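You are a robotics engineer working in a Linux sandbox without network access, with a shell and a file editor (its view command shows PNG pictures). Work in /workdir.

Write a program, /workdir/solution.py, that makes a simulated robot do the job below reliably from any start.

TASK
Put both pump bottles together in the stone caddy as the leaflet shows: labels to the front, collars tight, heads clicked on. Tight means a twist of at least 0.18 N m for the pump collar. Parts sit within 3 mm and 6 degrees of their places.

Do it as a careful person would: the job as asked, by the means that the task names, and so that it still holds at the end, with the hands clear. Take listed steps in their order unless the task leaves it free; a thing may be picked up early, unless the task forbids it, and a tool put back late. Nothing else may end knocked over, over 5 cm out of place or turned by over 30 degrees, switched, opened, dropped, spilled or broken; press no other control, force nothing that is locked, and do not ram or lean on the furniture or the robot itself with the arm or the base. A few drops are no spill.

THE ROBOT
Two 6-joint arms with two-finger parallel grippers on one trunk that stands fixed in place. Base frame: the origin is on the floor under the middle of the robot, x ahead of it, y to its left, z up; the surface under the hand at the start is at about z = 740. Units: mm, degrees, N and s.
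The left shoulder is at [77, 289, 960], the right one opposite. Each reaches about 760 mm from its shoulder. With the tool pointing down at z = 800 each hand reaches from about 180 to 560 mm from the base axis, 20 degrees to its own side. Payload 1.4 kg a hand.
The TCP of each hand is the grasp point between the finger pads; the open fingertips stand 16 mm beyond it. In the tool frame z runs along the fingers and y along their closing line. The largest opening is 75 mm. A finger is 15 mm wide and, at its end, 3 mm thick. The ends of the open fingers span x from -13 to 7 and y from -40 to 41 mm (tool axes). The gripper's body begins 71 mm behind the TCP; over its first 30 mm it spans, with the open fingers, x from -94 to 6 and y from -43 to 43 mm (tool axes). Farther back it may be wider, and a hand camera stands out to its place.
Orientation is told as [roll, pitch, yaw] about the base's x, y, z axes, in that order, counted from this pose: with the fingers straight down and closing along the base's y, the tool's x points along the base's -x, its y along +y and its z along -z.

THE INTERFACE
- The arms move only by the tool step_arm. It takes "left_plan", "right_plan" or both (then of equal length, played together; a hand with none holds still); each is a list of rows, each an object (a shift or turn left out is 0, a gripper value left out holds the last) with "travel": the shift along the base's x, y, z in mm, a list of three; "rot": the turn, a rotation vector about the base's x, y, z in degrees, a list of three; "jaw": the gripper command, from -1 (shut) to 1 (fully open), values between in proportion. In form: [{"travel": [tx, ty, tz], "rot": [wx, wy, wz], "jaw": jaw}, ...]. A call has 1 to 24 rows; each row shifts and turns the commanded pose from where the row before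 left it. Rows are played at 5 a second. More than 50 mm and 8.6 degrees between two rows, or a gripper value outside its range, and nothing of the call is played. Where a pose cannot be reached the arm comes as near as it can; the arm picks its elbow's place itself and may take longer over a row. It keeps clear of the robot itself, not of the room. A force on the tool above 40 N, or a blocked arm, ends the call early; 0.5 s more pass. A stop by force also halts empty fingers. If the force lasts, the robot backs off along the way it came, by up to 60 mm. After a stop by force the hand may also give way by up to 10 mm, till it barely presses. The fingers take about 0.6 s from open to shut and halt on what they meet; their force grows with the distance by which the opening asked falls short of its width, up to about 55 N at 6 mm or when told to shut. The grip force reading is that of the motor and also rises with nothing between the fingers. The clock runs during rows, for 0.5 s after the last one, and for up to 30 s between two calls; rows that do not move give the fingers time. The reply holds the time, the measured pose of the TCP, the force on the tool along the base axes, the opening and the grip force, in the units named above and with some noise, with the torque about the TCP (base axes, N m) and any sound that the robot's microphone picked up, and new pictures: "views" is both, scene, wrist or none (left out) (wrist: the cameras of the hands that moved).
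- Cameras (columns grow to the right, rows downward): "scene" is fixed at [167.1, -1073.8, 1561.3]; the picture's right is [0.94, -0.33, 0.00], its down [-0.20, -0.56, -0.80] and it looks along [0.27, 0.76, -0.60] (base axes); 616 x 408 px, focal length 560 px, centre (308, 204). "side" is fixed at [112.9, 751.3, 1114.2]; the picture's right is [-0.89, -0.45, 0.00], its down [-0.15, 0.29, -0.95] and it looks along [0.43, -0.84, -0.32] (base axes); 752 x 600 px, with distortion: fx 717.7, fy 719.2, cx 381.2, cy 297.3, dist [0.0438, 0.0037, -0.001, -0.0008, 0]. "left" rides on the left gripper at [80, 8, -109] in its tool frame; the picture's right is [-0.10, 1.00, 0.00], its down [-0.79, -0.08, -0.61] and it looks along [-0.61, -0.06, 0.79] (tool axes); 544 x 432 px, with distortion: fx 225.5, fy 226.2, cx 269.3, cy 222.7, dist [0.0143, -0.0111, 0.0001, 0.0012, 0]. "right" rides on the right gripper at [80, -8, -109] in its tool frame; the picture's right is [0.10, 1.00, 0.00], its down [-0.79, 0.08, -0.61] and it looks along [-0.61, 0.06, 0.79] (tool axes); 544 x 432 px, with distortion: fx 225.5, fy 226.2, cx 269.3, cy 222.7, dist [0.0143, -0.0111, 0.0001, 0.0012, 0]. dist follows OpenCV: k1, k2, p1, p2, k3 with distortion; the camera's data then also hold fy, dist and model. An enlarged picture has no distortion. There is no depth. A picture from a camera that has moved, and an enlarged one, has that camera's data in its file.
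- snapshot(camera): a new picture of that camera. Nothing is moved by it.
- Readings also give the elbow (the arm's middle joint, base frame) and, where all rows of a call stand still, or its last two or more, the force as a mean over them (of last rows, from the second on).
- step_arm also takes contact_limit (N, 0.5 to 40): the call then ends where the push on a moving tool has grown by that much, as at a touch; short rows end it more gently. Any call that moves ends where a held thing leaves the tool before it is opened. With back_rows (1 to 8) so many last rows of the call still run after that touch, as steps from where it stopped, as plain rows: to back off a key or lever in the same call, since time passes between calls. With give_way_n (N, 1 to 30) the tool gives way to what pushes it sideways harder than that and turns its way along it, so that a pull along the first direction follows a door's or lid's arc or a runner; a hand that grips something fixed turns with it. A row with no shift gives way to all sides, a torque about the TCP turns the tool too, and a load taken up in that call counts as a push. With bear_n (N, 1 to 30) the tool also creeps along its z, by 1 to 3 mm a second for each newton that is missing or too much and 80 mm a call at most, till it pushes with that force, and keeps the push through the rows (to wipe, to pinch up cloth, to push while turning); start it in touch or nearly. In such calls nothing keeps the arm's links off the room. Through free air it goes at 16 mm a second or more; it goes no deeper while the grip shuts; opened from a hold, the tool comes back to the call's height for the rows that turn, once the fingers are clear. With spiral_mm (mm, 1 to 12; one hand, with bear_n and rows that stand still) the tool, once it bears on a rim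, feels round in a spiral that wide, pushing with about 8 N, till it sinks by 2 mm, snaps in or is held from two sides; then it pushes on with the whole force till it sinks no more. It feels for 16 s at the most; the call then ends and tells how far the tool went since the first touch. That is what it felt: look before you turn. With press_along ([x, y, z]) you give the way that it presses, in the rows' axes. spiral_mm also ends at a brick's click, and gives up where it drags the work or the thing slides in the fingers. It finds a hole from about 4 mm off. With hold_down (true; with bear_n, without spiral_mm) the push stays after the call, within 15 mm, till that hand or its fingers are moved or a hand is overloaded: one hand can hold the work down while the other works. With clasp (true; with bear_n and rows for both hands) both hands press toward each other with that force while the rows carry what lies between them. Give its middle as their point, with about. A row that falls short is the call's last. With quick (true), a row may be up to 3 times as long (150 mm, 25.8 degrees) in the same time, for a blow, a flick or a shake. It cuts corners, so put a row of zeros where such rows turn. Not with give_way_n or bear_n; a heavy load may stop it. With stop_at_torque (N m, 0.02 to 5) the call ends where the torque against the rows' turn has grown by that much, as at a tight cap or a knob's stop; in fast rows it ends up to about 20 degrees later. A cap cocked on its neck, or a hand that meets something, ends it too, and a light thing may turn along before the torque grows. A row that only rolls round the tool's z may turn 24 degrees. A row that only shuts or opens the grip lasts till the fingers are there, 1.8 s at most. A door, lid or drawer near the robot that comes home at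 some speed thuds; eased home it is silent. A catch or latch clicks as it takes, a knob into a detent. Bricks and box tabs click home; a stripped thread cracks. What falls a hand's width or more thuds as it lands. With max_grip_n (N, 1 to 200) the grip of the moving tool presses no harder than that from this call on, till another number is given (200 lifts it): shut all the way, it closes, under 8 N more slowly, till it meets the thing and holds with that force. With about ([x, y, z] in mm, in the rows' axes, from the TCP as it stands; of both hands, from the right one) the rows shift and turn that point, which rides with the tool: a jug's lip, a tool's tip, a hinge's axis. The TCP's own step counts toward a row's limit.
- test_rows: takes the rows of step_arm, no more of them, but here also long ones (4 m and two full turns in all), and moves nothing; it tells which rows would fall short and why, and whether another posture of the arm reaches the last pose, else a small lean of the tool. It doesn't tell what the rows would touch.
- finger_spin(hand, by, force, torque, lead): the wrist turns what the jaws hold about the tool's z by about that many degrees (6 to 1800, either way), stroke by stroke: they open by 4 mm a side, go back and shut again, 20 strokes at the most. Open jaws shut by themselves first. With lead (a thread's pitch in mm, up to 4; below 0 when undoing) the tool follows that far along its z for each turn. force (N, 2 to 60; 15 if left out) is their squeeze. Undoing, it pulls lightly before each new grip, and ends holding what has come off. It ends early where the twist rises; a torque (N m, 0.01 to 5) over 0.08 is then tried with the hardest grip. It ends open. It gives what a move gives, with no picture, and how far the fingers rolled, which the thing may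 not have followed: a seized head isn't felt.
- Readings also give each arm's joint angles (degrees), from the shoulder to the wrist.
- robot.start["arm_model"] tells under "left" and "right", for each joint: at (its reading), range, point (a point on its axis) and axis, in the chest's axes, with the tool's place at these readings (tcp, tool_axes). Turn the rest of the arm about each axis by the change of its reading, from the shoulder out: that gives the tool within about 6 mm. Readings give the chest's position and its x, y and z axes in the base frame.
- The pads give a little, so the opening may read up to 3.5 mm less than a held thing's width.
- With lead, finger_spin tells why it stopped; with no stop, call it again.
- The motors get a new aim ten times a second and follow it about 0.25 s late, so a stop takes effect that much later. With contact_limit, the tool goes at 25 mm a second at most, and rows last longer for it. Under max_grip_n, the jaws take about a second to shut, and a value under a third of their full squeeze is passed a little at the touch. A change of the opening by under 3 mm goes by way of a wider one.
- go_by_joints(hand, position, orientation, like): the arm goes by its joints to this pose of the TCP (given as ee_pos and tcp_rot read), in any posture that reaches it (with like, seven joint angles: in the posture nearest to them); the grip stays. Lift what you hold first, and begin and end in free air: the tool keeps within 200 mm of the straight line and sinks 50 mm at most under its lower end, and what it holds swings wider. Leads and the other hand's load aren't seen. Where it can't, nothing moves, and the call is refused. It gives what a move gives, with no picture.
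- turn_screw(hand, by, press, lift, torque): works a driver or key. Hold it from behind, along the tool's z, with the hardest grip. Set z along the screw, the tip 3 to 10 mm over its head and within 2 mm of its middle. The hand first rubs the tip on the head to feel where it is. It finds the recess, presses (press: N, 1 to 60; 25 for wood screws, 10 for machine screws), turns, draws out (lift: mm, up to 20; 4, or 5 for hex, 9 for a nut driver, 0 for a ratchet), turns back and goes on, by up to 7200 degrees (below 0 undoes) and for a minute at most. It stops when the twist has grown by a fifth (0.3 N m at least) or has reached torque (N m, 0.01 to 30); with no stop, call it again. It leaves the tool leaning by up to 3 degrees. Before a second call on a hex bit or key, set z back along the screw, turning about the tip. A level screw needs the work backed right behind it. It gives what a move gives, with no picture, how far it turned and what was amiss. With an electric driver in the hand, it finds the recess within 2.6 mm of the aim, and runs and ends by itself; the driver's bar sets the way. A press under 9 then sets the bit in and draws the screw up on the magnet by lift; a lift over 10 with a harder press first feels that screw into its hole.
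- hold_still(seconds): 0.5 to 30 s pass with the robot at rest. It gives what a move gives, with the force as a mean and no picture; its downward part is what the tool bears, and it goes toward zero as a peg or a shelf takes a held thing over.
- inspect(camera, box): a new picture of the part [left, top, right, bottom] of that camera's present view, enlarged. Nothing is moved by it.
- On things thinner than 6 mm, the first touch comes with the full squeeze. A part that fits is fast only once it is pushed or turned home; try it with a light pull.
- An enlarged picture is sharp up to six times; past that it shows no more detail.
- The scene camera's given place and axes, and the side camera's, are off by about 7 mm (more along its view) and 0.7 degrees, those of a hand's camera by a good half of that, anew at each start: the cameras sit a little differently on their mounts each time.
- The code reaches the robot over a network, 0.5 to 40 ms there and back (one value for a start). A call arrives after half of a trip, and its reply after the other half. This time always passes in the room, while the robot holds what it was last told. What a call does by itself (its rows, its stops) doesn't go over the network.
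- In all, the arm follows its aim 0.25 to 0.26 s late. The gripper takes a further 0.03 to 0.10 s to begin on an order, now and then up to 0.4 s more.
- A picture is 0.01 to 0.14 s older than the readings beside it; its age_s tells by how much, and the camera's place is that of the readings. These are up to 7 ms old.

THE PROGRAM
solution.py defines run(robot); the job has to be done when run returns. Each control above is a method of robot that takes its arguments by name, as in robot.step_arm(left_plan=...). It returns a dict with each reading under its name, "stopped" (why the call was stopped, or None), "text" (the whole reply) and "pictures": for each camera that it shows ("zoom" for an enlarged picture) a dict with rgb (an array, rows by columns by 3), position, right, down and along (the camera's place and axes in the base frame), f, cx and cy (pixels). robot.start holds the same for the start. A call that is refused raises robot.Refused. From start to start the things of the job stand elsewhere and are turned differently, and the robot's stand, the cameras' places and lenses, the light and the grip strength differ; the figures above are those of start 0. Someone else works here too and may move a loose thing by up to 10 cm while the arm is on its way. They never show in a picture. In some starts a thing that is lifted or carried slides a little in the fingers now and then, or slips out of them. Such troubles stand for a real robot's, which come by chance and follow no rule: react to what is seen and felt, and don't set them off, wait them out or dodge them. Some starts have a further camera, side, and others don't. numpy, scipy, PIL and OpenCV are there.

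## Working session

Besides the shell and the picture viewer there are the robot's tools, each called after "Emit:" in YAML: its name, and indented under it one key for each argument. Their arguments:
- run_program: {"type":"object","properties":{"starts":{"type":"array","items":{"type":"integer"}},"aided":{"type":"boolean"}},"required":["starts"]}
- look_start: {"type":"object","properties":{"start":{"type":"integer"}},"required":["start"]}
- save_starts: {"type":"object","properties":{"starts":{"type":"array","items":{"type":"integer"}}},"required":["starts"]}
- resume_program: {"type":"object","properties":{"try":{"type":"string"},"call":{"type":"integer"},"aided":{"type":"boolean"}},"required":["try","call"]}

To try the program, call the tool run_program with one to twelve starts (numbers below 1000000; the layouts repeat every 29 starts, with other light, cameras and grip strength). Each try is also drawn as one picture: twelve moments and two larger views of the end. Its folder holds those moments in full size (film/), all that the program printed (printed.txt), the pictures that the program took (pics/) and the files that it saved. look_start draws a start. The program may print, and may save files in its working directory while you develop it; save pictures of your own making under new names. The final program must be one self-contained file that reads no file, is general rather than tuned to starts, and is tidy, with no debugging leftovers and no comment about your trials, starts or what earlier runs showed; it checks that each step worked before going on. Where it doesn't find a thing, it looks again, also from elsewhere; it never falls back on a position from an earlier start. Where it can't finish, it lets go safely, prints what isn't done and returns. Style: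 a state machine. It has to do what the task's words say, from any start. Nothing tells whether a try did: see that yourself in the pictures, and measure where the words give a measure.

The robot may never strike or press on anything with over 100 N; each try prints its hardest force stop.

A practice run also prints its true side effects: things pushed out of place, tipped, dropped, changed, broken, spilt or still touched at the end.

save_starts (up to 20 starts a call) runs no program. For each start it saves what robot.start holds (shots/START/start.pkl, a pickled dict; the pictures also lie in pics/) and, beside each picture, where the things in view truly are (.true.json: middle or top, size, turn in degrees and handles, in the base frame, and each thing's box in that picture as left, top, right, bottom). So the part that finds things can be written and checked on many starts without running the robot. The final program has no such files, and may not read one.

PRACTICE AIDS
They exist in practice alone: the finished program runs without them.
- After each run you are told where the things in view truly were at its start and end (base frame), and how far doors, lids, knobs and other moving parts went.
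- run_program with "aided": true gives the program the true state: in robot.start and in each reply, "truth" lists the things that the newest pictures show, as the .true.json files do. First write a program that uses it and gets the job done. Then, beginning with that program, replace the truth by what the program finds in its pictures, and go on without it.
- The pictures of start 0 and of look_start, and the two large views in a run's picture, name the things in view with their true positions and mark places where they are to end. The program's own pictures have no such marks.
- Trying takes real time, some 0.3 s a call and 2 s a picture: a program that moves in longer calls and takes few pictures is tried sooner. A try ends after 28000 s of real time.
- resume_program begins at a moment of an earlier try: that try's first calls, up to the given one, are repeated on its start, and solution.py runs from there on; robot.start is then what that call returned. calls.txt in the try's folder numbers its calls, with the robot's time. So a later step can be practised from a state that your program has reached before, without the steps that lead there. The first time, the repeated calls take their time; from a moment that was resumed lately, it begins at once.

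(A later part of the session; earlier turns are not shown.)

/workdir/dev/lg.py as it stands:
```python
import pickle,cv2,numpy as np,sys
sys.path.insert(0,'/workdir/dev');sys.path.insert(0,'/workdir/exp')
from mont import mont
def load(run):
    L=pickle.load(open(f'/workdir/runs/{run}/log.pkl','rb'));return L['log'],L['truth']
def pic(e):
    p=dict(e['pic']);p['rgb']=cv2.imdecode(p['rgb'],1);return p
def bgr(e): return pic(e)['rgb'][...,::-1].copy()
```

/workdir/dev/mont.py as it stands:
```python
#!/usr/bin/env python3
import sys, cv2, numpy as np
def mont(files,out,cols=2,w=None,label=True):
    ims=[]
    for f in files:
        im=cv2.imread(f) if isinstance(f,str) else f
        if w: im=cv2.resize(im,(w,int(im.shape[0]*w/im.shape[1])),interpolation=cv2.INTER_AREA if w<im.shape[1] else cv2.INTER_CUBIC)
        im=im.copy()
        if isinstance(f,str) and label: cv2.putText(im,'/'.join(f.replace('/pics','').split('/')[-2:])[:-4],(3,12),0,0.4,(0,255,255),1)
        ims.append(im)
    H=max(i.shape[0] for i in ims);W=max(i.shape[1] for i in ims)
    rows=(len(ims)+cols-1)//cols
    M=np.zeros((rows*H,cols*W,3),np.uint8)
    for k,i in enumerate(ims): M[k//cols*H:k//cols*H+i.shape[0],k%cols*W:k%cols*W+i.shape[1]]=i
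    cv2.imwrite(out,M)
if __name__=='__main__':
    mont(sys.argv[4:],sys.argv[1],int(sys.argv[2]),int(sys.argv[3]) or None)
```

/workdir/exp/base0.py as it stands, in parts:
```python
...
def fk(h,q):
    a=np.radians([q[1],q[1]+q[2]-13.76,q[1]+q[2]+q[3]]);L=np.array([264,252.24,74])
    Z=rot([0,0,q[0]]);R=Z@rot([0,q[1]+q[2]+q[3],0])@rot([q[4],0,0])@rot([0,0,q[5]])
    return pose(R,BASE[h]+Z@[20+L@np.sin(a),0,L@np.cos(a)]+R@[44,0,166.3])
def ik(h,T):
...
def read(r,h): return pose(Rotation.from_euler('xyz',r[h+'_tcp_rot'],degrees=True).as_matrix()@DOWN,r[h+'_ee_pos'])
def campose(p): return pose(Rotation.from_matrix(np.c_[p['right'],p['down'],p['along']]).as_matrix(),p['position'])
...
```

View /workdir/tmp/a.png

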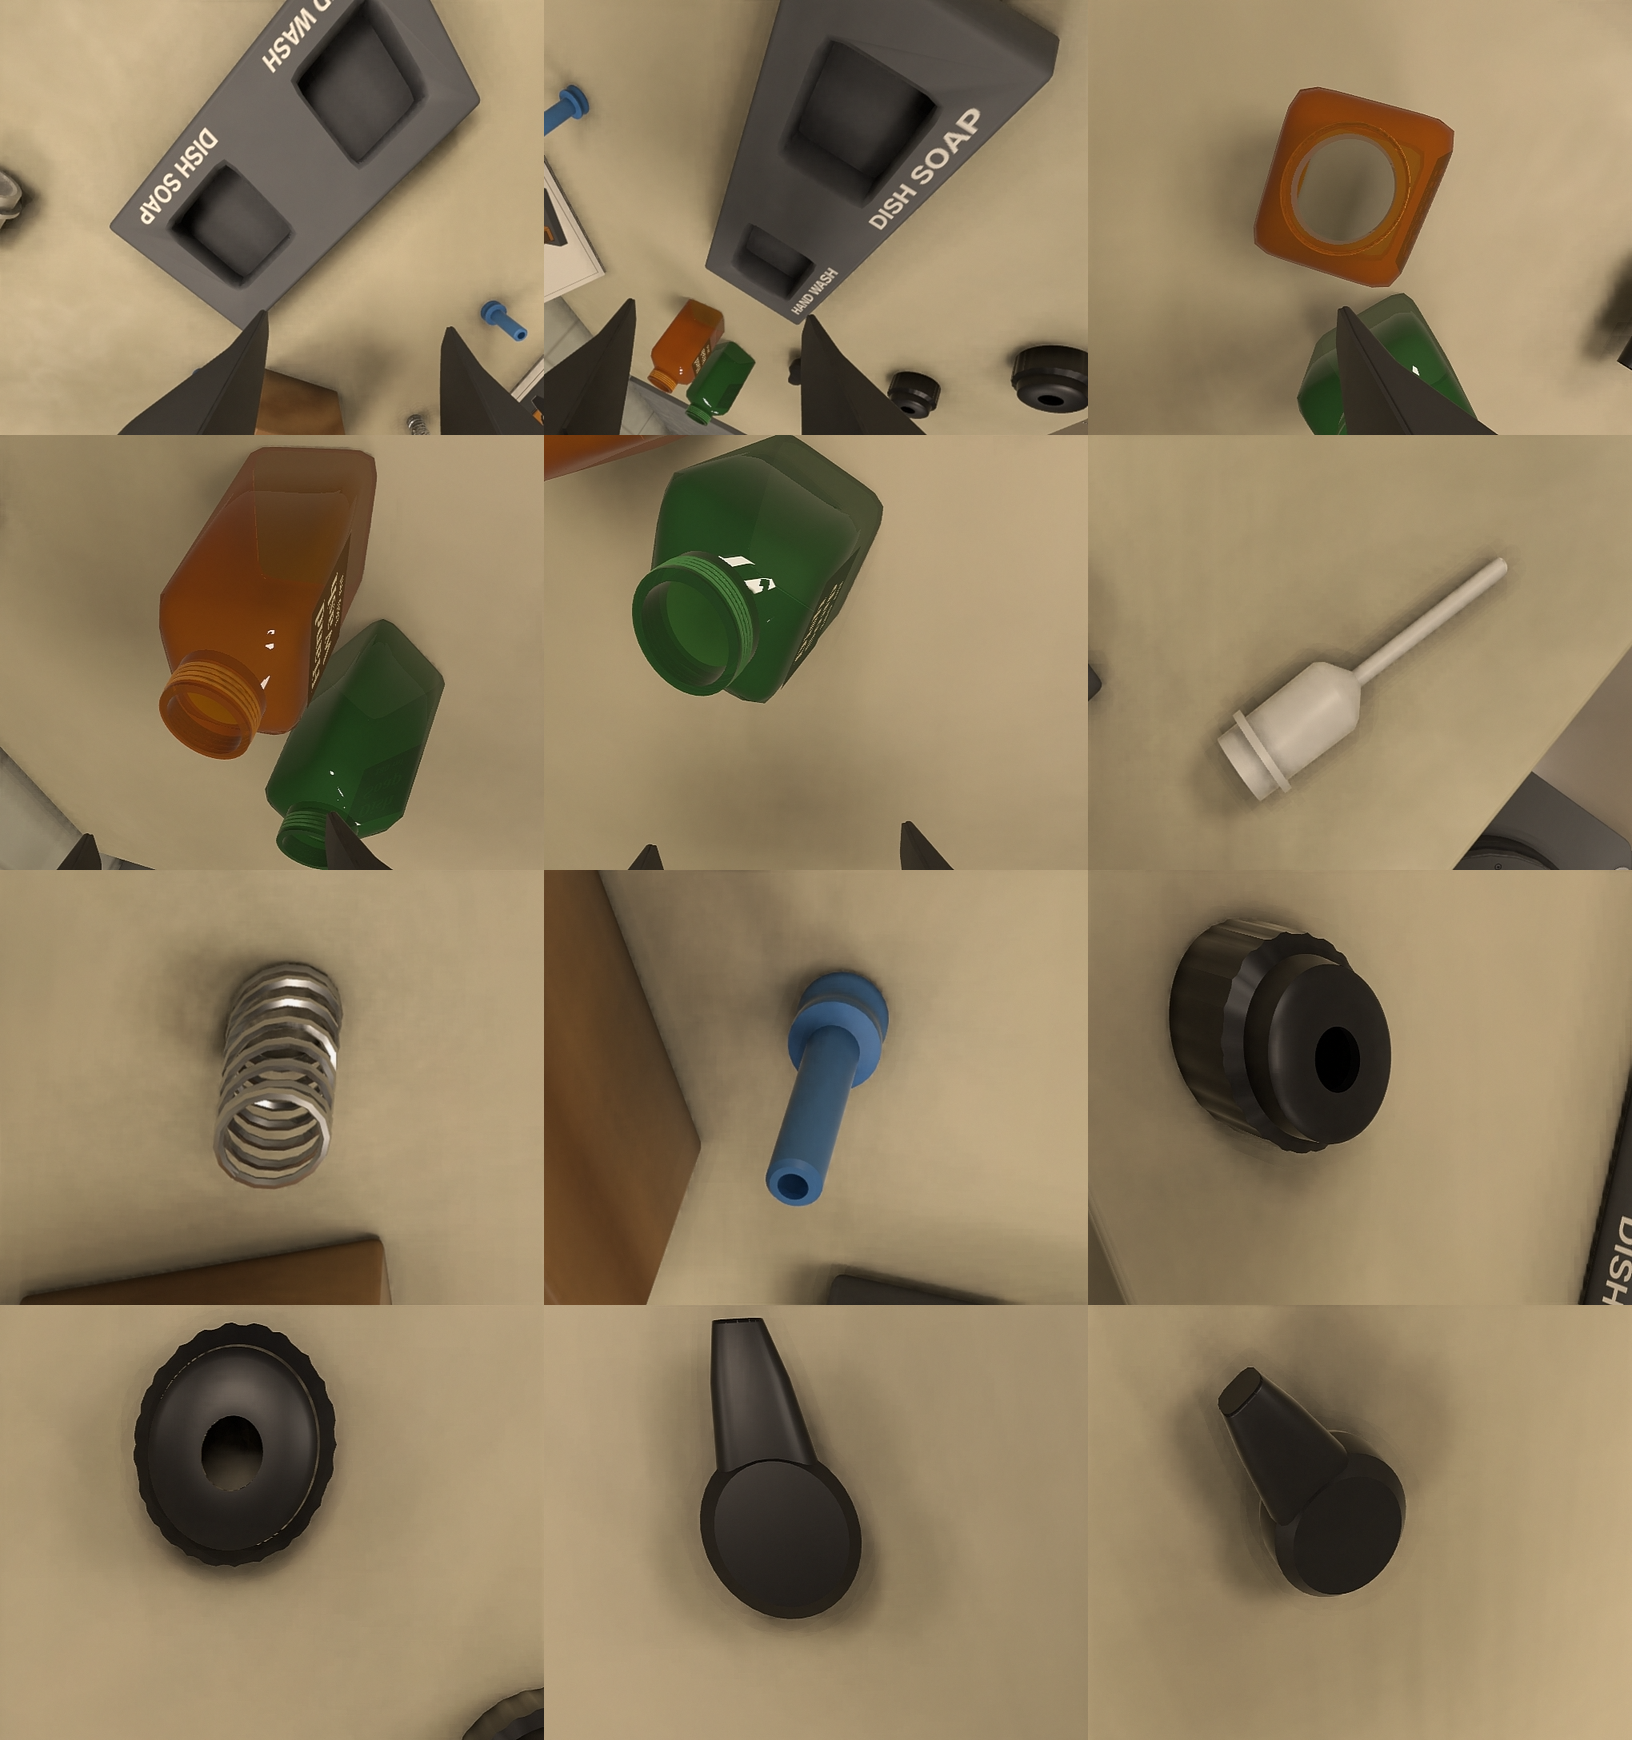

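```bash
cd /workdir; cat > src/00_head.py <<'E'
"""Assembles the two pump bottles in the stone caddy, step by step as the leaflet shows.

Units are mm, degrees, N and s. A pose is a 4x4 matrix in the robot's base frame.
"""
import itertools
import math

import cv2
import numpy as np
from scipy.spatial import ConvexHull
from scipy.spatial.transform import Rotation

cv2.setNumThreads(1)

# ---------------------------------------------------------------------------- geometry

UP = np.array([0.0, 0.0, 1.0])
DEG = math.pi / 180
norm = np.linalg.norm


def unit(v):
    v = np.asarray(v, float)
    return v / np.maximum(norm(v, axis=-1, keepdims=True), 1e-12)


def rot(vector):
    return cv2.Rodrigues(np.asarray(vector, float) * DEG)[0]


def rotvec(matrix):
    return Rotation.from_matrix(matrix[:3, :3]).as_rotvec(degrees=True)


def pose(turn=np.eye(3), place=(0, 0, 0)):
    matrix = np.eye(4)
    matrix[:3, :3] = turn[:3, :3]
    matrix[:3, 3] = place
    return matrix


def shift(x=0.0, y=0.0, z=0.0):
    return pose(place=(x, y, z))


def spin(x=0.0, y=0.0, z=0.0):
    return pose(rot([x, y, z]))


def inv(matrix):
    return pose(matrix[:3, :3].T, -matrix[:3, :3].T @ matrix[:3, 3])


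def apply(matrix, points):
    return np.asarray(points, float) @ matrix[:3, :3].T + matrix[:3, 3]


def about(turn, point):
    return pose(turn, point - turn[:3, :3] @ point)


def screw(step):
    """The pose of a six-vector of shift and rotation vector."""
    return pose(rot(step[3:]), step[:3])


def unscrew(matrix):
    return np.r_[matrix[:3, 3], rotvec(matrix)]


def angle(a, b):
    return math.degrees(math.acos(np.clip(unit(a) @ unit(b), -1, 1)))


def swing(a, b):
    """The shortest rotation that takes direction a to direction b."""
    return rot(unit(np.cross(a, b)) * angle(a, b))


def wrap(degrees):
    return (degrees + 180) % 360 - 180


def yaw_of(matrix):
    return math.degrees(math.atan2(matrix[1, 0], matrix[0, 0]))


E
cat > src/10_shapes.py <<'E'
# ---------------------------------------------------------------------------- shapes


class Solid:
    """A convex piece of a thing."""

    def __init__(self, points):
        self.points = np.asarray(points, float)
        hull = ConvexHull(self.points)
        self.planes = hull.equations[np.unique(hull.equations.round(4), axis=0, return_index=True)[1]]
        self.middle = (self.points.min(0) + self.points.max(0)) / 2
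        self.radius = norm(self.points - self.middle, axis=1).max()
        face, corner = np.nonzero(hull.neighbors > np.arange(hull.nsimplex)[:, None])
        sides = hull.equations[np.c_[face, hull.neighbors[face, corner]]]
        ends = np.c_[hull.simplices[face, (corner + 1) % 3], hull.simplices[face, (corner + 2) % 3]]
        flatness = (sides[:, 0, :3] * sides[:, 1, :3]).sum(1)
        real = flatness < 0.99999
        self.ends, self.sides, self.sharp = ends[real], sides[real], flatness[real] < 0.85

    def hides(self, eye, points, grow=-0.05):
        """Which points lie in or behind this piece, seen from the eye."""
        rays = points - eye
        result = np.zeros(len(points), bool)
        reach = np.clip(rays @ (self.middle - eye) / (rays * rays).sum(1), 0, 1)
        near = norm(eye + reach[:, None] * rays - self.middle, axis=1) < self.radius + abs(grow)
        if near.any():
            height = self.planes[:, :3] @ eye + self.planes[:, 3] - grow
            slope = rays[near] @ self.planes[:, :3].T + 1e-12
            crossing = -height / slope
            enter = np.where(slope < 0, crossing, 0).max(1)
            leave = np.where(slope > 0, crossing, 1).min(1)
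            result[near] = np.maximum(enter, 0) < np.minimum(leave, 1)
        return result


class Shape:
    """Convex pieces, lines on their faces and wire loops, and the colour that sets the thing off.

    Rows of the edge table are a crease (unsigned), a line on a face (darker on its left) or an outline.
    """

    def __init__(self, pieces, tint, marks=(), wires=(), creases=True):
        self.solids = [Solid(piece) for piece in pieces]
        self.tint = np.array(tint, np.float32)
        self.marks, self.wires, self.creases = marks, wires, creases
        self.points = np.vstack([*pieces, *marks, *wires])
        self.middle = (self.points.min(0) + self.points.max(0)) / 2
        self.radius = norm(self.points - self.middle, axis=1).max()

    def hides(self, eye, points, grow=-0.05):
        return np.any([solid.hides(eye, points, grow) for solid in self.solids], axis=0)

    def edges(self, eye):
        """Rows of (first point, second point, kind), ordered so that edge x ray points outwards."""
        rows, base = [], 0
        for solid in self.solids:
            if not self.wires:
                front = (solid.sides @ np.r_[eye, 1] > 0).sum(1)
                ends = solid.ends[front == 1]
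                a, b = solid.points[ends.T]
                inward = (np.cross(b - a, a - eye) * (a - solid.points.mean(0))).sum(1) < 0
                ends[inward] = ends[inward, ::-1]
                rows.append(np.c_[ends + base, np.full(len(ends), OUTLINE)])
                if self.creases:
                    ends = solid.ends[(front == 2) & solid.sharp]
                    rows.append(np.c_[ends + base, np.full(len(ends), CREASE)])
            base += len(solid.points)
        for kind, loops in ((CREASE, self.marks), (WIRE, self.wires)):
            for loop in loops:
                index = np.arange(len(loop)) + base
                rows.append(np.c_[index, np.roll(index, 1), np.full(len(loop), kind)])
                if kind == WIRE:
                    rows.append(rows[-1][:, [1, 0, 2]])
                base += len(loop)
        return np.vstack(rows)

    def contour(self, eye, count):
        """Points, tangents and kinds, evenly spread over the edges that the eye sees."""
        rows = self.edges(eye)
        a, b = self.points[rows[:, 0]], self.points[rows[:, 1]]
        length = norm(unit(a - eye) - unit(b - eye), axis=1) + 1e-12
        at = (np.arange(count) + 0.5) / count * length.sum()
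        edge = np.searchsorted(length.cumsum(), at)
        part = (length.cumsum()[edge] - at) / length[edge]
        points = b[edge] + (a - b)[edge] * part[:, None]
        tangents, kinds = unit(b - a)[edge], rows[edge, 2]
        if self.wires:
            points = points + WIRE_RADIUS * unit(np.cross(tangents, points - eye))
            seen = np.ones(count, bool)
        else:
            seen = ~self.hides(eye, points)
        self.last = rows[edge][seen], part[seen]  # DEV
        return points[seen], tangents[seen], kinds[seen]


OUTLINE, CREASE, WIRE = 0, 1, 2
WIRE_RADIUS = 0.75


def ring(radius, z, count=40):
    turn = np.arange(count) * 2 * math.pi / count
    return np.c_[radius * np.cos(turn), radius * np.sin(turn), np.full(count, float(z))]


def lathe(*profile):
    return np.vstack([ring(radius, z) for radius, z in profile])


def oblong(half_x, half_y, corner, z, x=0.0, y=0.0):
    """A level rectangle with rounded corners."""
    points = []
    for quarter, (sx, sy) in enumerate(((1, 1), (-1, 1), (-1, -1), (1, -1))):
        for turn in np.radians([0, 45, 90]) + quarter * math.pi / 2:
            points.append([x + sx * (half_x - corner) + corner * math.cos(turn),
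                           y + sy * (half_y - corner) + corner * math.sin(turn), z])
    return np.array(points)


def box(xs, ys, zs):
    return np.array(list(itertools.product(xs, ys, zs)), float)


def spout(*sections):
    """Upright sections (y, half width, half height, middle height) along the y axis."""
    return np.vstack([oblong(wide, high, 0.55 * high, y, y=z)[:, [0, 2, 1]] for y, wide, high, z in sections])


E
cat > dev/params.py <<'E'
DARK=(-.45,-.45,-.1)
P0=dict(
barrel=dict(rt=3,zc=60,zb=66,rb=12.5,zf=96,zg=99,rf=16,ru=12.5,H=106,ri=10.7,rc=4),
piston=dict(r0=8.5,z1=1.5,r=9.5,z2=4,z3=8.5,z4=11,rs=5.5,z5=46,rt=4.3,H=48,ri=2.7,r2=9.5),
collar=dict(r0=20.6,r=20.7,z1=19,r2=17.5,z2=21.5,r3=17,z3=27.5,r4=15,H=29.5,ri=6),
head=dict(rs=11,z0=8,r0=14,z1=11,r=17,z2=22.5,rt=14,H=25,w1=9.5,h1=6,c1=17.5,y2=30,w2=7,h2=5,c2=16.5,y3=38,w3=5,h3=3.5,c3=14.5),
bottle=dict(a=25,c=5,zs=84,zn=93,rn=15.8,zt=97,rt=16.3,H=108,ri=13,r1=16,zu=106),
spring=dict(r=7.6,z0=.8,z1=25.2),
caddy=dict(a=100,b=48,c=2,z0=1,H=32,px=50,py=4,p=28),
stand=dict(a=70,b=35,H=76,px=30,r=14))
def build(k,p,lib):
    globals().update({n:getattr(lib,n) for n in 'ring lathe oblong box spout np'.split()})
    class O:pass
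    o=O();o.__dict__.update(p);p=o
    if k=='barrel': return dict(pieces=[lathe((p.rt,0),(p.rt,p.zc+1)),lathe((p.rc,p.zc),(p.rb,p.zb),(p.rb,p.zf+1)),lathe((p.rf,p.zf),(p.rf,p.zg)),lathe((p.ru,p.zg-1),(p.ru,p.H))],marks=[ring(p.ri,p.H)],tint=(-.5,0,1.5),creases=False)
    if k=='piston': return dict(pieces=[lathe((p.r0,0),(p.r,p.z1),(p.r,p.z2)),lathe((p.r2,p.z3),(p.r2,p.z4)),lathe((p.rs,p.z4-1),(p.rs,p.z5),(p.rt,p.H))],marks=[ring(p.ri,p.H)],tint=(-.7,0,.7),creases=False)
    if k=='collar': return dict(pieces=[lathe((p.r0,0),(p.r,p.z1),(p.r2,p.z2)),lathe((p.r3,p.z2-1),(p.r3,p.z3),(p.r4,p.H))],marks=[ring(p.ri,p.H)],tint=DARK,creases=False)
    if k=='head': return dict(pieces=[lathe((p.rs,0),(p.rs,p.z0+1)),lathe((p.r0,p.z0),(p.r,p.z1),(p.r,p.z2),(p.rt,p.H)),spout((-12,p.w1,p.h1,p.c1),(-p.y2,p.w2,p.h2,p.c2),(-p.y3,p.w3,p.h3,p.c3))],marks=[ring(p.rt,p.H)],tint=DARK,creases=False)
    if k in('bottle','amber','green'): return dict(pieces=[np.vstack([oblong(p.a,p.a,p.c,0),oblong(p.a,p.a,p.c,p.zs),ring(p.rn,p.zn)]),lathe((p.rn,p.zn-1),(p.rn,p.zt+1)),lathe((p.rt,p.zt),(p.rt,p.zu),(p.r1,p.H))],marks=[ring(p.ri,p.H)],tint=(-1,1.2,-.6) if k=='green' else (.6,-.4,-.6),creases=False)
    if k=='spring': return dict(pieces=[lathe((8.3,0),(8.3,26))],wires=[ring(p.r,z,24) for z in np.linspace(p.z0,p.z1,8)],tint=DARK)
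    if k=='caddy': return dict(pieces=[np.vstack([oblong(p.a-1,p.b-1,p.c,p.z0),oblong(p.a,p.b,p.c,p.z0+1),oblong(p.a,p.b,p.c,p.H-1),oblong(p.a-1,p.b-1,p.c,p.H)])],tint=DARK,creases=False)
    if k=='stand': return dict(pieces=[box((-p.a,p.a),(-p.b,p.b),(0,p.H))],marks=[ring(p.r,p.H)+[s*p.px,0,0] for s in(-1,1)],tint=(.6,-.4,-.8),creases=False)
E
cat > src/20_vision.py <<'E'
# ---------------------------------------------------------------------------- pictures


class Picture:
    """An undistorted picture with its pinhole camera, as logarithms of the colours."""

    def __init__(self, data):
        self.rgb = np.ascontiguousarray(data["rgb"])
        self.f, self.centre = data["f"], np.array([data["cx"], data["cy"]]) - PIXEL_CENTRE
        if "dist" in data:
            given = np.array([[self.f, 0, self.centre[0]], [0, data["fy"], self.centre[1]], [0, 0, 1]])
            ideal = given.copy()
            ideal[1, 1] = self.f
            maps = cv2.initUndistortRectifyMap(given, np.asarray(data["dist"], float), None, ideal,
                                               self.rgb.shape[1::-1], cv2.CV_32FC1)
            self.rgb = cv2.remap(self.rgb, *maps, cv2.INTER_CUBIC, borderMode=cv2.BORDER_REPLICATE)
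        self.size = np.array(self.rgb.shape[1::-1])
        self.smooth = cv2.GaussianBlur(self.rgb.astype(np.float32), (0, 0), 0.7)
        axes = Rotation.from_matrix(np.c_[data["right"], data["down"], data["along"]]).as_matrix()
        self.camera = pose(axes, data["position"])

    def pixels(self, local):
        return self.f * local[..., :2] / np.maximum(local[..., 2:], 1) + self.centre

    def project(self, points):
        return self.pixels(apply(inv(self.camera), points))

    def rays(self, pixels):
        flat = (np.asarray(pixels, float) - self.centre) / self.f
        return unit(np.concatenate([flat, np.ones_like(flat[..., :1])], -1)) @ self.camera[:3, :3].T

    def on_level(self, pixels, z):
        rays = self.rays(pixels)
        return self.camera[:3, 3] + rays * (z - self.camera[2, 3]) / np.minimum(rays[..., 2:], -0.02)

    def holds(self, pixels, border=3):
        return ((pixels > border) & (pixels < self.size - 1 - border)).all(-1)

    def sample(self, pixels):
        pixels = pixels.astype(np.float32)
        return cv2.remap(self.smooth, pixels[..., 0], pixels[..., 1], cv2.INTER_LINEAR,
                         borderMode=cv2.BORDER_REPLICATE)


PIXEL_CENTRE = 0.5
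BLACK_LEVEL = 12.0


def contrast(inner, outer, kinds, tint):
    """How much a change of colour from inside to outside looks like an edge of the given kind."""
    change = 2 * (inner - outer) / (inner + outer + 2 * BLACK_LEVEL)
    size = np.sqrt((change * change).mean(-1))
    fitting = change @ tint
    return np.where(kinds == OUTLINE, np.maximum(np.minimum(fitting, 2 * size), 0.15 * size), size)


def find_edges(picture, pixels, normals, kinds, tint, reach):
    """Offset along each normal to the most likely edge, and that edge's contrast."""
    steps = np.arange(-math.ceil(reach) - 2, math.ceil(reach) + 3)
    line = pixels[:, None] + steps[:, None] * normals[:, None]
    along = normals[:, None, ::-1] * [1.2, -1.2]
    colours = (picture.sample(line - along) + picture.sample(line) + picture.sample(line + along)) / 3
    slope = norm(colours[:, :-2] - colours[:, 2:], axis=2)
    strength = contrast(colours[:, 1:-3], colours[:, 3:-1], kinds[:, None], tint)
    before, here, after = slope[:, :-2], slope[:, 1:-1], slope[:, 2:]
    offsets = steps[2:-2] + np.clip(0.5 * (before - after) / np.minimum(before - 2 * here + after, -1e-6), -0.5, 0.5)
    strength = strength * ((here >= before) & (here >= after))
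    best = np.argmax(strength / (strength + 0.3) * np.exp(-0.7 * (offsets / reach) ** 2), axis=1)
    index = np.arange(len(best))
    return offsets[index, best], strength[index, best]


class Trace:
    """The contour of a shape, posed in a camera's frame, as it should appear in a picture."""

    def __init__(self, picture, shape, placed, covers=(), count=300):
        eye = inv(placed)[:3, 3]
        points, tangents, kinds = shape.contour(eye, count)
        if not shape.wires:
            beyond = points + 0.8 * unit(np.cross(tangents, points - eye))
            kinds = np.where(shape.hides(eye, eye + 3 * (beyond - eye)), CREASE, kinds)
        local = apply(placed, points)
        pixels = picture.pixels(local)
        seen = picture.holds(pixels) & (local[:, 2] > 20)
        for cover, where, grow in covers:
            back = inv(where)
            seen[seen] = ~cover.hides(back[:3, 3], apply(back, local[seen]), grow)
        self.share = seen.mean()
        self.seen = seen  # DEV
        self.picture, self.tint = picture, shape.tint
        self.local, self.pixels, self.kinds = local[seen], pixels[seen], kinds[seen]
        planes = np.cross(tangents[seen] @ placed[:3, :3].T, self.local)
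        planes /= np.maximum(norm(planes[:, :2], axis=1, keepdims=True), 1e-9)
        self.normals = planes[:, :2]
        self.pull = planes * picture.f / self.local[:, 2:]

    def measure(self, reach):
        return find_edges(self.picture, self.pixels, self.normals, self.kinds, self.tint, reach)

    def slopes(self, frame):
        """Pixels that each point moves along its normal per mm and degree of a step in the given frame."""
        pull = self.pull @ frame[:3, :3]
        return np.c_[pull, np.cross(apply(inv(frame), self.local), pull) * DEG]

    def sweep(self, reach, step):
        """The best match and its shift among all shifts of the contour across the picture."""
        blurred = self.picture.blurred(step)
        steps = np.arange(-math.ceil(reach / step), math.ceil(reach / step) + 1) * step
        shifts = np.stack(np.meshgrid(steps, steps), -1).reshape(-1, 2)
        shifts = shifts[norm(shifts, axis=1) <= reach + step]
        sides = []
        for side in (-1, 1):
            at = ((self.pixels + side * 0.8 * step * self.normals)[:, None] + shifts).astype(np.float32)
            sides.append(cv2.remap(blurred, at[..., 0], at[..., 1], cv2.INTER_LINEAR, borderMode=cv2.BORDER_REPLICATE))
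        strength = contrast(*sides, self.kinds[:, None], self.tint)
        match = (strength / (strength + 0.2)).mean(0)
        return match, shifts


def _blurred(self, step):
    c = self.__dict__.setdefault("_b", {})
    if step not in c:
        c[step] = cv2.GaussianBlur(self.smooth, (0, 0), 0.35 * step)
    return c[step]
Picture.blurred = _blurred


E
cat > dev/lib.py <<'E'
import glob as _g
for _f in sorted(_g.glob('/workdir/src/*.py')): exec(compile(open(_f).read(),_f,'exec'))
np.set_printoptions(precision=2,suppress=True,linewidth=200)
E
cat > dev/truecam.py <<'E'
import sys,os,json;sys.path.insert(0,'/workdir/dev')
import lib,params
from lib import *
from lg import *
KIND={'stone caddy':'caddy','hand wash bottle':'amber','dish soap bottle':'green','pump barrel':'barrel','pump spring':'spring','pump piston':'piston','pump collar':'collar','pump head':'head','pump stand':'stand'}
PP=json.load(open('/workdir/dev/params.json')) if os.path.exists('/workdir/dev/params.json') else params.P0
SH={k:Shape(**params.build(k,PP['bottle' if k in('amber','green') else k],lib)) for k in KIND.values()}
def true_pose(t):
    k=KIND[t['name']];c=np.array(t['centre']);R=rot([0,0,t['yaw']])
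    T=pose(R,[c[0],c[1],740])
    if k=='head': T=T@shift(y=10.5)
    return k,T
def draw(p,traces,scale=1):
    im=cv2.resize(p.rgb[...,::-1],None,fx=scale,fy=scale,interpolation=cv2.INTER_CUBIC)
    for t in traces:
        for x,k in zip(t.pixels,t.kinds): cv2.circle(im,tuple(int(v) for v in np.round((x+.5)*scale-.5)),0,[(0,0,255),(0,255,255),(255,0,255)][k],-1)
    return im
def locate(p,things,C,hand_mask=True):
    def traces(C,n):
        out=[]
        for k,T in things:
            pl=inv(C)@T;c=apply(pl,SH[k].middle)
            if c[2]<30 or not p.holds(p.pixels(c),-40): continue
            cov=[(SH[k2],inv(C)@T2,1) for k2,T2 in things if T2 is not T and norm(T2[:3,3]-T[:3,3])<250]+[(HANDBOX,np.eye(4),0)]
            t=Trace(p,SH[k],pl,cov,int(np.clip(n*SH[k].radius/c[2],20,300)))
            if len(t.pixels)>5: out.append(t)
        return out
    best=None
    for a in(-6,-4,-2,0,2,4,6):
      for b in(-3,0,3):
       for c in (-3,0,3):
        C1=C@spin(b,c,a);ts=traces(C1,150)
        m=0
        for t in ts:
            mm,sh=t.sweep(9,3);m=m+mm*len(t.pixels)
        m=m/sum(len(t.pixels) for t in ts)
        if best is None or m.max()>best[0]: s=sh[m.argmax()];best=(m.max(),C1@spin(s[1]/p.f/DEG*.8,-s[0]/p.f/DEG*.8,0))
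    C=best[1]
    for reach in(8,6,5,4,3,2,2,1.5):
        ts=traces(C,700);J=np.vstack([t.slopes(np.eye(4)) for t in ts]);d,s=np.hstack([t.measure(reach) for t in ts]);x=np.zeros(6)
        for it in range(4):
            w=s/(s+.1)/(1+((d-J@x)/(reach*.25))**2)**2
            x=np.linalg.solve(J.T@(J*w[:,None])+np.eye(6)*.01*reach**2,J.T@(w*d))
        C=C@inv(screw(x))
    return C,((abs(d)<.7)&(s>.04)).mean(),ts
HANDBOX=Shape([box((-30,30),(-5,30),(20,21))],(0,0,0))
if __name__=='__main__':
    for run in sys.argv[1:]:
        L,tr=load(run);out={};ims=[]
        for i,e in enumerate(L):
            if e['tag']=='wide' or e['tag'][0]=='wide':
                now={t['name']:t for t in e['r']['truth'] if 'bottle' in t['name']}
                things=[true_pose(now.get(t['name'],t)) for t in tr if t['name'] in KIND and t['name'] not in('pump barrel','pump spring')]
                p=Picture(pic(e));C,q,ts=locate(p,things,p.camera);out[i]=(C,q)
                if len(out)%12==1: ims.append(draw(p,ts,1.5)[:380])
        pickle.dump(out,open(f'/workdir/runs/{run}/cams.pkl','wb'));mont(ims,f'/workdir/tmp/{run}.png',2)
        print(run,np.round([q for C,q in out.values()],2))
E
export OMP_NUM_THREADS=1 OPENBLAS_NUM_THREADS=1; time (python3 dev/truecam.py 004_start0 & python3 dev/truecam.py 005_start0; wait)
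```

```text
004_start0 [0.74 0.65 0.6  0.53 0.65 0.91 0.9  0.96 0.84 0.92 0.82 0.95 0.84 0.78 0.73 0.7  0.78 0.87 0.89 0.78 0.72 0.7  0.74 0.78 0.88 0.84 0.66 0.65 0.76 0.63 0.58 0.69 0.74 0.9  0.78 0.93 0.97 0.88 0.74
 0.77 0.95 0.47 0.73 0.66 0.9  0.78 0.83 0.81 0.85 0.75 0.95 0.9  0.56 0.7  0.92 0.9  1.   0.97 0.9  0.7  0.79 0.69 0.86 0.85 0.96 0.72 0.94 0.94 0.89 1.   0.9  0.83 0.82 1.   0.78 0.83 0.88 0.9
 0.79 0.68 0.86 0.94 0.86 0.91 0.93 0.76 0.86 0.72 0.67 0.7 ]Traceback (most recent call last):
  File "/workdir/dev/truecam.py", line 54, in <module>
    p=Picture(pic(e));C,q,ts=locate(p,things,p.camera);out[i]=(C,q)
                             ~~~~~~^^^^^^^^^^^^^^^^^^^
  File "/workdir/dev/truecam.py", line 36, in locate
    m=m/sum(len(t.pixels) for t in ts)
      ~^~~~~~~~~~~~~~~~~~~~~~~~~~~~~~~
ZeroDivisionError: division by zero

real	0m44.847s
user	1m1.939s
sys	0m0.181s
```

View /workdir/tmp/004_start0.png

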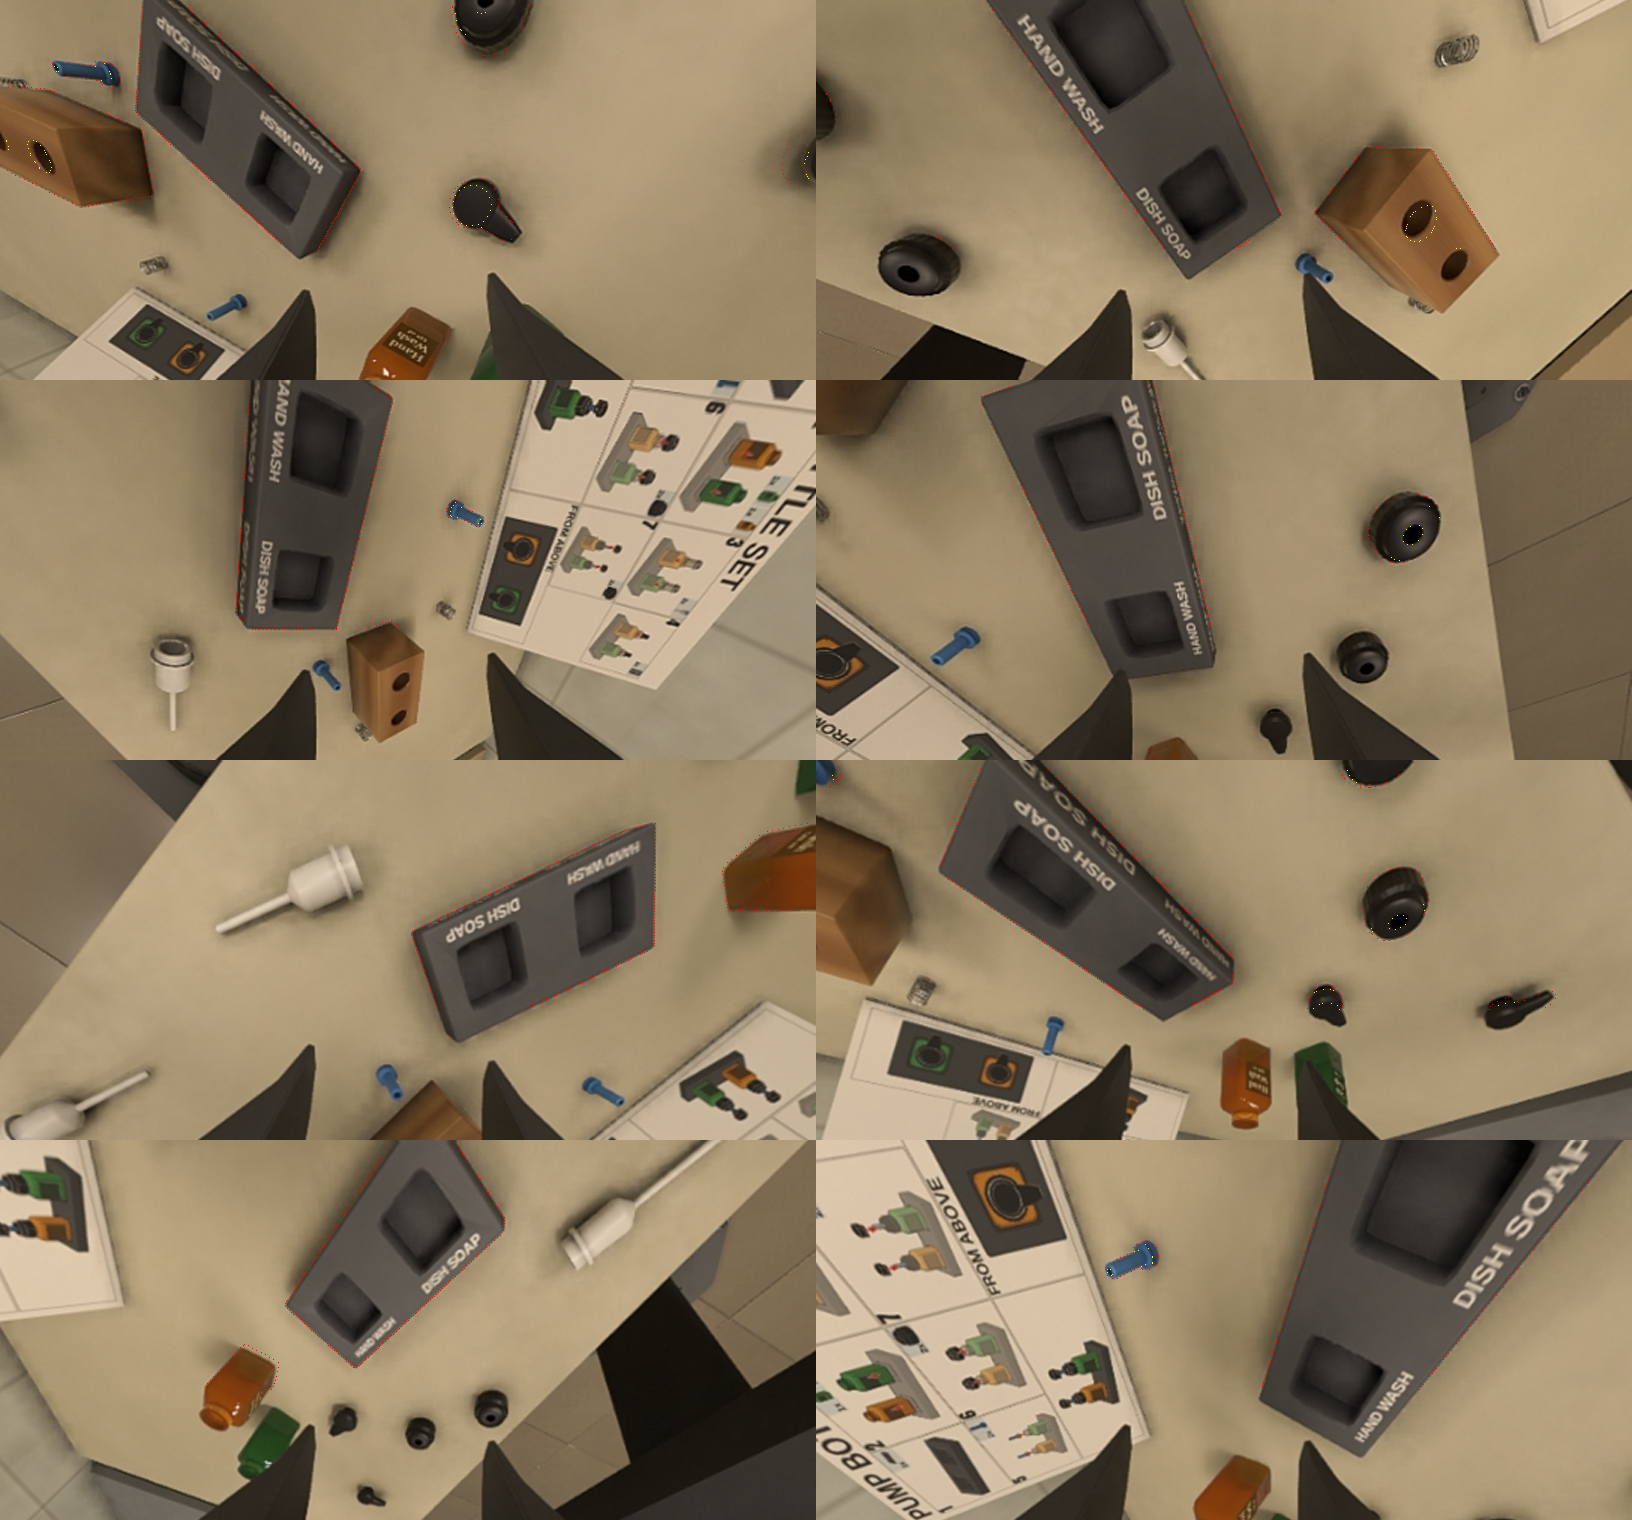

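```bash
cd /workdir; export OMP_NUM_THREADS=1 OPENBLAS_NUM_THREADS=1; sed -i 's/        m=0$/        m=0\n        if not ts: continue/; s/    C=best\[1\]$/    if best is None: return C,0,[]\n    C=best[1]/; s/ts=traces(C,700);J=/ts=traces(C,700)\n        if not ts: return C,0,[]\n        J=/' dev/truecam.py; sed -i 's/px=30,r=14/px=32,r=13.5/' dev/params.py; (python3 dev/truecam.py 004_start5 004_start9 & python3 dev/truecam.py 004_start10 005_start0; wait) >/dev/null
cat > dev/errs.py <<'E'
import sys;sys.path.insert(0,'/workdir/dev')
from lg import *
from lib import *
import base0 as B
from scipy.optimize import least_squares
for run in sys.argv[1:]:
    L,tr=load(run);cams=pickle.load(open(f'runs/{run}/cams.pkl','rb'))
    for h in('left','right'):
        D=[(B.ik(h,B.read(L[i]['r'],h)),B.read(L[i]['r'],h),B.campose(L[i]['pic']),C) for i,(C,q) in cams.items() if L[i]['h']==h and q>.6]
        ms=np.array([unscrew(inv(T)@Cr) for q,T,Cr,C in D]);M=screw(ms.mean(0))
        E=np.array([unscrew(inv(T)@C@inv(M)) for q,T,Cr,C in D])
        print(run,h,len(D),'mount',ms.mean(0),ms.std(0));print('  tool-frame err mean',np.median(E,0),'sd',E.std(0))
        def res(x,mode):
            r=[]
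            for q,T,Cr,C in D:
                dq=x[:6].copy()
                if mode>0:
                    tau=[]
                    for j in range(6):
                        e=np.eye(6)[j]*.1;tau.append(-(apply(B.fk(h,q+e),[-40,0,-110])-apply(B.fk(h,q),[-40,0,-110]))[2]/.1/DEG/100)
                    dq+=x[12:18]*tau
                    if mode>1: dq+=x[18:24]*np.tanh(np.array(tau)*50)
                r.append(unscrew(inv(B.fk(h,q+dq)@M@screw(x[6:12]))@C)*[1,1,1,4,4,4])
            return np.r_[np.ravel(r),x*.05]
        for mode in(0,1,2):
            s=least_squares(res,np.zeros(12+6*mode),args=(mode,),loss='soft_l1');r=s.fun[:len(D)*6].reshape(-1,6)/[1,1,1,4,4,4]
            print('  ',mode,s.x[:6],s.x[6:12],s.x[12:],'mad',np.median(abs(r),0)*1.48)
E
python3 dev/errs.py 004_start0 004_start5 004_start9 004_start10
```

```text
004_start0 left 41 mount [  80.24    7.84 -108.55  -28.42  -31.4    91.77] [0.24 0.28 0.17 0.04 0.05 0.03]
  tool-frame err mean [-3.92  1.89 -2.21 -1.6  -1.2   3.04] sd [5.04 4.48 3.5  2.06 2.27 0.36]
   0 [-1.78 -0.81  1.97 -2.41 -3.23  1.93] [ 1.24  6.42 -0.13 -0.17  0.61 -0.03] [] mad [4.21 2.72 2.71 0.49 0.54 0.49]
   1 [-1.79 -1.68  3.5  -2.78 -3.23  1.93] [ 1.24  5.86  0.42 -0.16  0.59 -0.06] [ 0.    0.19 -0.57  1.51  0.34 -3.03] mad [4.07 2.76 2.93 0.47 0.53 0.44]
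   2 [-1.8  -0.83  1.69 -2.79 -3.23  1.93] [ 1.24  5.87  0.43 -0.18  0.58 -0.07] [ 0.    0.19 -0.53  1.38  1.14 -1.86  0.   -0.83  1.7   0.06 -0.15 -0.03] mad [4.08 2.75 2.86 0.44 0.52 0.45]
004_start0 right 44 mount [  80.39   -7.65 -109.31  -30.55  -27.72   81.13] [0.5  0.79 0.26 0.05 0.05 0.03]
  tool-frame err mean [ 2.42 -0.73  1.07  0.33  0.84 -4.17] sd [2.9  3.23 2.91 1.38 0.92 0.64]
   0 [ 0.17  1.65 -1.81  1.88  0.18 -2.48] [-0.34  0.63 -2.79  0.06  0.7  -1.51] [] mad [3.6  2.37 2.51 0.4  0.64 0.44]
   1 [ 0.17  2.53 -2.52  1.62  0.22 -2.53] [-0.4   0.91 -2.94 -0.02  0.66 -1.52] [ -0.    -0.21   0.27   0.55  -1.38 -17.44] mad [3.28 1.93 2.45 0.4  0.6  0.55]
   2 [ 0.17  1.27 -1.26  1.56  0.21 -2.54] [-0.39  1.02 -3.1   0.02  0.66 -1.51] [-0.   -0.22  0.28  0.12 -0.28  5.44  0.    1.27 -1.26  0.19 -0.2  -0.59] mad [3.37 2.04 2.97 0.48 0.51 0.47]
004_start5 left 39 mount [  80.07    7.85 -108.32  -28.46  -31.36   91.77] [0.24 0.25 0.17 0.05 0.06 0.04]
  tool-frame err mean [ 6.96  4.28 -8.04 -1.24  0.82  3.6 ] sd [5.04 3.94 3.38 1.31 1.99 0.28]
   0 [-1.5   0.21  0.33 -1.01 -2.82  2.98] [  1.43  -0.67 -12.68   0.28   0.53  -0.47] [] mad [2.57 3.63 1.77 0.51 0.46 0.4 ]
   1 [-1.51  0.09  2.94 -1.31 -2.85  2.95] [  1.42  -0.85 -12.71   0.27   0.53  -0.47] [-0.    0.02 -0.9   0.77  0.19 -5.3 ] mad [2.28 3.1  1.4  0.5  0.46 0.3 ]
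   2 [-1.51  0.06  1.52 -1.35 -2.83  2.95] [  1.41  -0.74 -12.96   0.3    0.54  -0.46] [ -0.     0.02  -0.94   0.77  -1.03 -19.1   -0.     0.06   1.52   0.01   0.2    0.38] mad [2.04 3.13 1.4  0.56 0.43 0.33]
004_start5 right 43 mount [  80.18   -8.15 -109.25  -30.59  -27.72   81.07] [0.76 0.66 0.24 0.05 0.05 0.04]
  tool-frame err mean [-1.36 -1.54 -3.08 -0.26 -0.89 -0.54] sd [3.91 5.21 3.07 2.36 1.39 0.51]
   0 [ 0.33 -3.21  5.59 -5.14  0.23 -0.12] [-0.17  4.53 -1.79  0.02 -0.54 -0.32] [] mad [3.14 5.   3.12 0.52 0.68 0.66]
   1 [ 0.29 -6.32  7.17 -4.89  0.16 -0.05] [-0.03  2.7  -0.19 -0.03 -0.49 -0.5 ] [-0.    0.72 -0.59  0.53 -0.19 -0.35] mad [3.84 4.08 3.32 0.64 0.51 0.65]
   2 [ 0.28 -3.16  3.64 -4.9   0.17 -0.05] [-0.04  2.77 -0.24 -0.03 -0.49 -0.51] [ 0.    0.73 -0.63  0.79 -1.21 -6.16 -0.   -3.16  3.64 -0.12  0.17  0.15] mad [3.8  4.07 3.13 0.62 0.49 0.69]
004_start9 left 40 mount [  80.2     7.82 -108.46  -28.43  -31.37   91.79] [0.3  0.22 0.18 0.04 0.04 0.03]
  tool-frame err mean [11.99 -3.16  2.98  1.72  0.93  1.59] sd [8.84 8.66 4.41 3.09 1.98 1.3 ]
   0 [ 0.9   2.3  -2.31  3.85 -0.3   0.59] [-0.8  -3.1  -7.45 -0.26 -1.59  1.08] [] mad [4.79 3.5  2.82 0.88 0.46 0.43]
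   1 [ 0.89  3.68 -5.58  3.97 -0.3   0.64] [-0.74 -3.49 -7.12 -0.33 -1.54  1.04] [-0.   -0.29  1.09  0.09 -1.44  5.81] mad [4.69 3.36 3.35 0.77 0.43 0.45]
   2 [ 0.89  1.9  -2.86  3.81 -0.29  0.65] [-0.76 -3.43 -7.24 -0.32 -1.54  1.04] [ -0.    -0.32   1.13  -0.12  -1.85 -15.35   0.     1.92  -2.86   0.23   0.07   0.54] mad [4.63 3.32 3.48 0.77 0.42 0.37]
004_start9 right 43 mount [  80.45   -8.01 -109.29  -30.56  -27.74   81.12] [0.47 0.83 0.27 0.04 0.04 0.03]
  tool-frame err mean [ 2.45 -4.94 -2.78  0.81  0.53 -1.3 ] sd [2.45 3.54 2.16 1.21 1.24 0.5 ]
   0 [ 0.25  0.76 -1.01  1.52  1.11 -1.77] [-1.03  0.06 -4.08 -0.12 -0.47  0.48] [] mad [3.17 2.56 1.95 0.42 0.52 0.36]
   1 [ 0.26  0.51 -3.97  1.75  1.13 -1.82] [-1.1  -0.03 -3.7  -0.14 -0.54  0.52] [ -0.     0.06   1.05  -0.51   0.04 -10.19] mad [3.29 2.64 2.08 0.48 0.44 0.34]
   2 [ 0.26  0.26 -2.    1.74  1.13 -1.83] [-1.11 -0.01 -3.72 -0.15 -0.54  0.52] [ 0.    0.06  1.06 -0.59  0.24 13.69 -0.    0.26 -2.    0.05 -0.02 -0.62] mad [3.35 2.68 2.08 0.46 0.47 0.35]
004_start10 left 41 mount [  80.18    7.76 -108.77  -28.44  -31.35   91.74] [0.31 0.29 0.21 0.05 0.05 0.03]
  tool-frame err mean [ 1.28 -3.48 -6.75 -1.68 -1.21  0.93] sd [5.74 4.41 3.94 2.87 2.61 0.81]
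   0 [-1.68 -3.4   5.08 -4.51 -3.19 -0.44] [-0.27  1.01 -1.82  0.07 -0.37 -0.12] [] mad [7.38 4.04 3.32 0.74 0.44 0.48]
   1 [-1.68 -5.16  5.79 -4.63 -3.11 -0.48] [-0.28  0.41 -0.84  0.1  -0.43 -0.15] [ 0.    0.36 -0.25  0.91  0.73  9.77] mad [7.05 4.44 2.99 0.84 0.54 0.4 ]
   2 [-1.68 -2.5   2.92 -5.49 -3.11 -0.47] [-0.28  0.44 -0.93  0.1  -0.38 -0.15] [-0.    0.33 -0.29  0.62  0.57 -4.54  0.   -2.5   2.92  1.01  0.03  0.41] mad [7.1  4.38 2.8  0.83 0.5  0.46]
004_start10 right 44 mount [  80.1    -7.61 -109.1   -30.58  -27.71   81.09] [0.6  0.35 0.21 0.05 0.04 0.04]
  tool-frame err mean [ 0.92  4.82 -3.91  0.54 -0.4   2.52] sd [3.63 4.38 1.99 0.97 0.82 0.3 ]
   0 [ 0.23 -1.58  3.14 -2.44  0.31  3.14] [ 1.65  2.71 -3.25 -0.03  0.03 -0.59] [] mad [2.94 2.18 2.16 0.37 0.35 0.38]
   1 [ 0.24 -2.42  4.62 -2.44  0.3   3.12] [ 1.64  1.95 -2.68 -0.02  0.01 -0.58] [ 0.    0.18 -0.55  0.41  0.43  9.76] mad [3.01 2.09 1.9  0.38 0.33 0.35]
   2 [ 0.24 -1.21  2.26  4.93  0.31  3.13] [ 1.63  1.97 -2.71 -0.02  0.01 -0.58] [-0.    0.18 -0.51  0.49  1.   -3.94 -0.   -1.21  2.26 -7.42 -0.11  0.35] mad [2.92 2.05 2.01 0.36 0.33 0.32]
```

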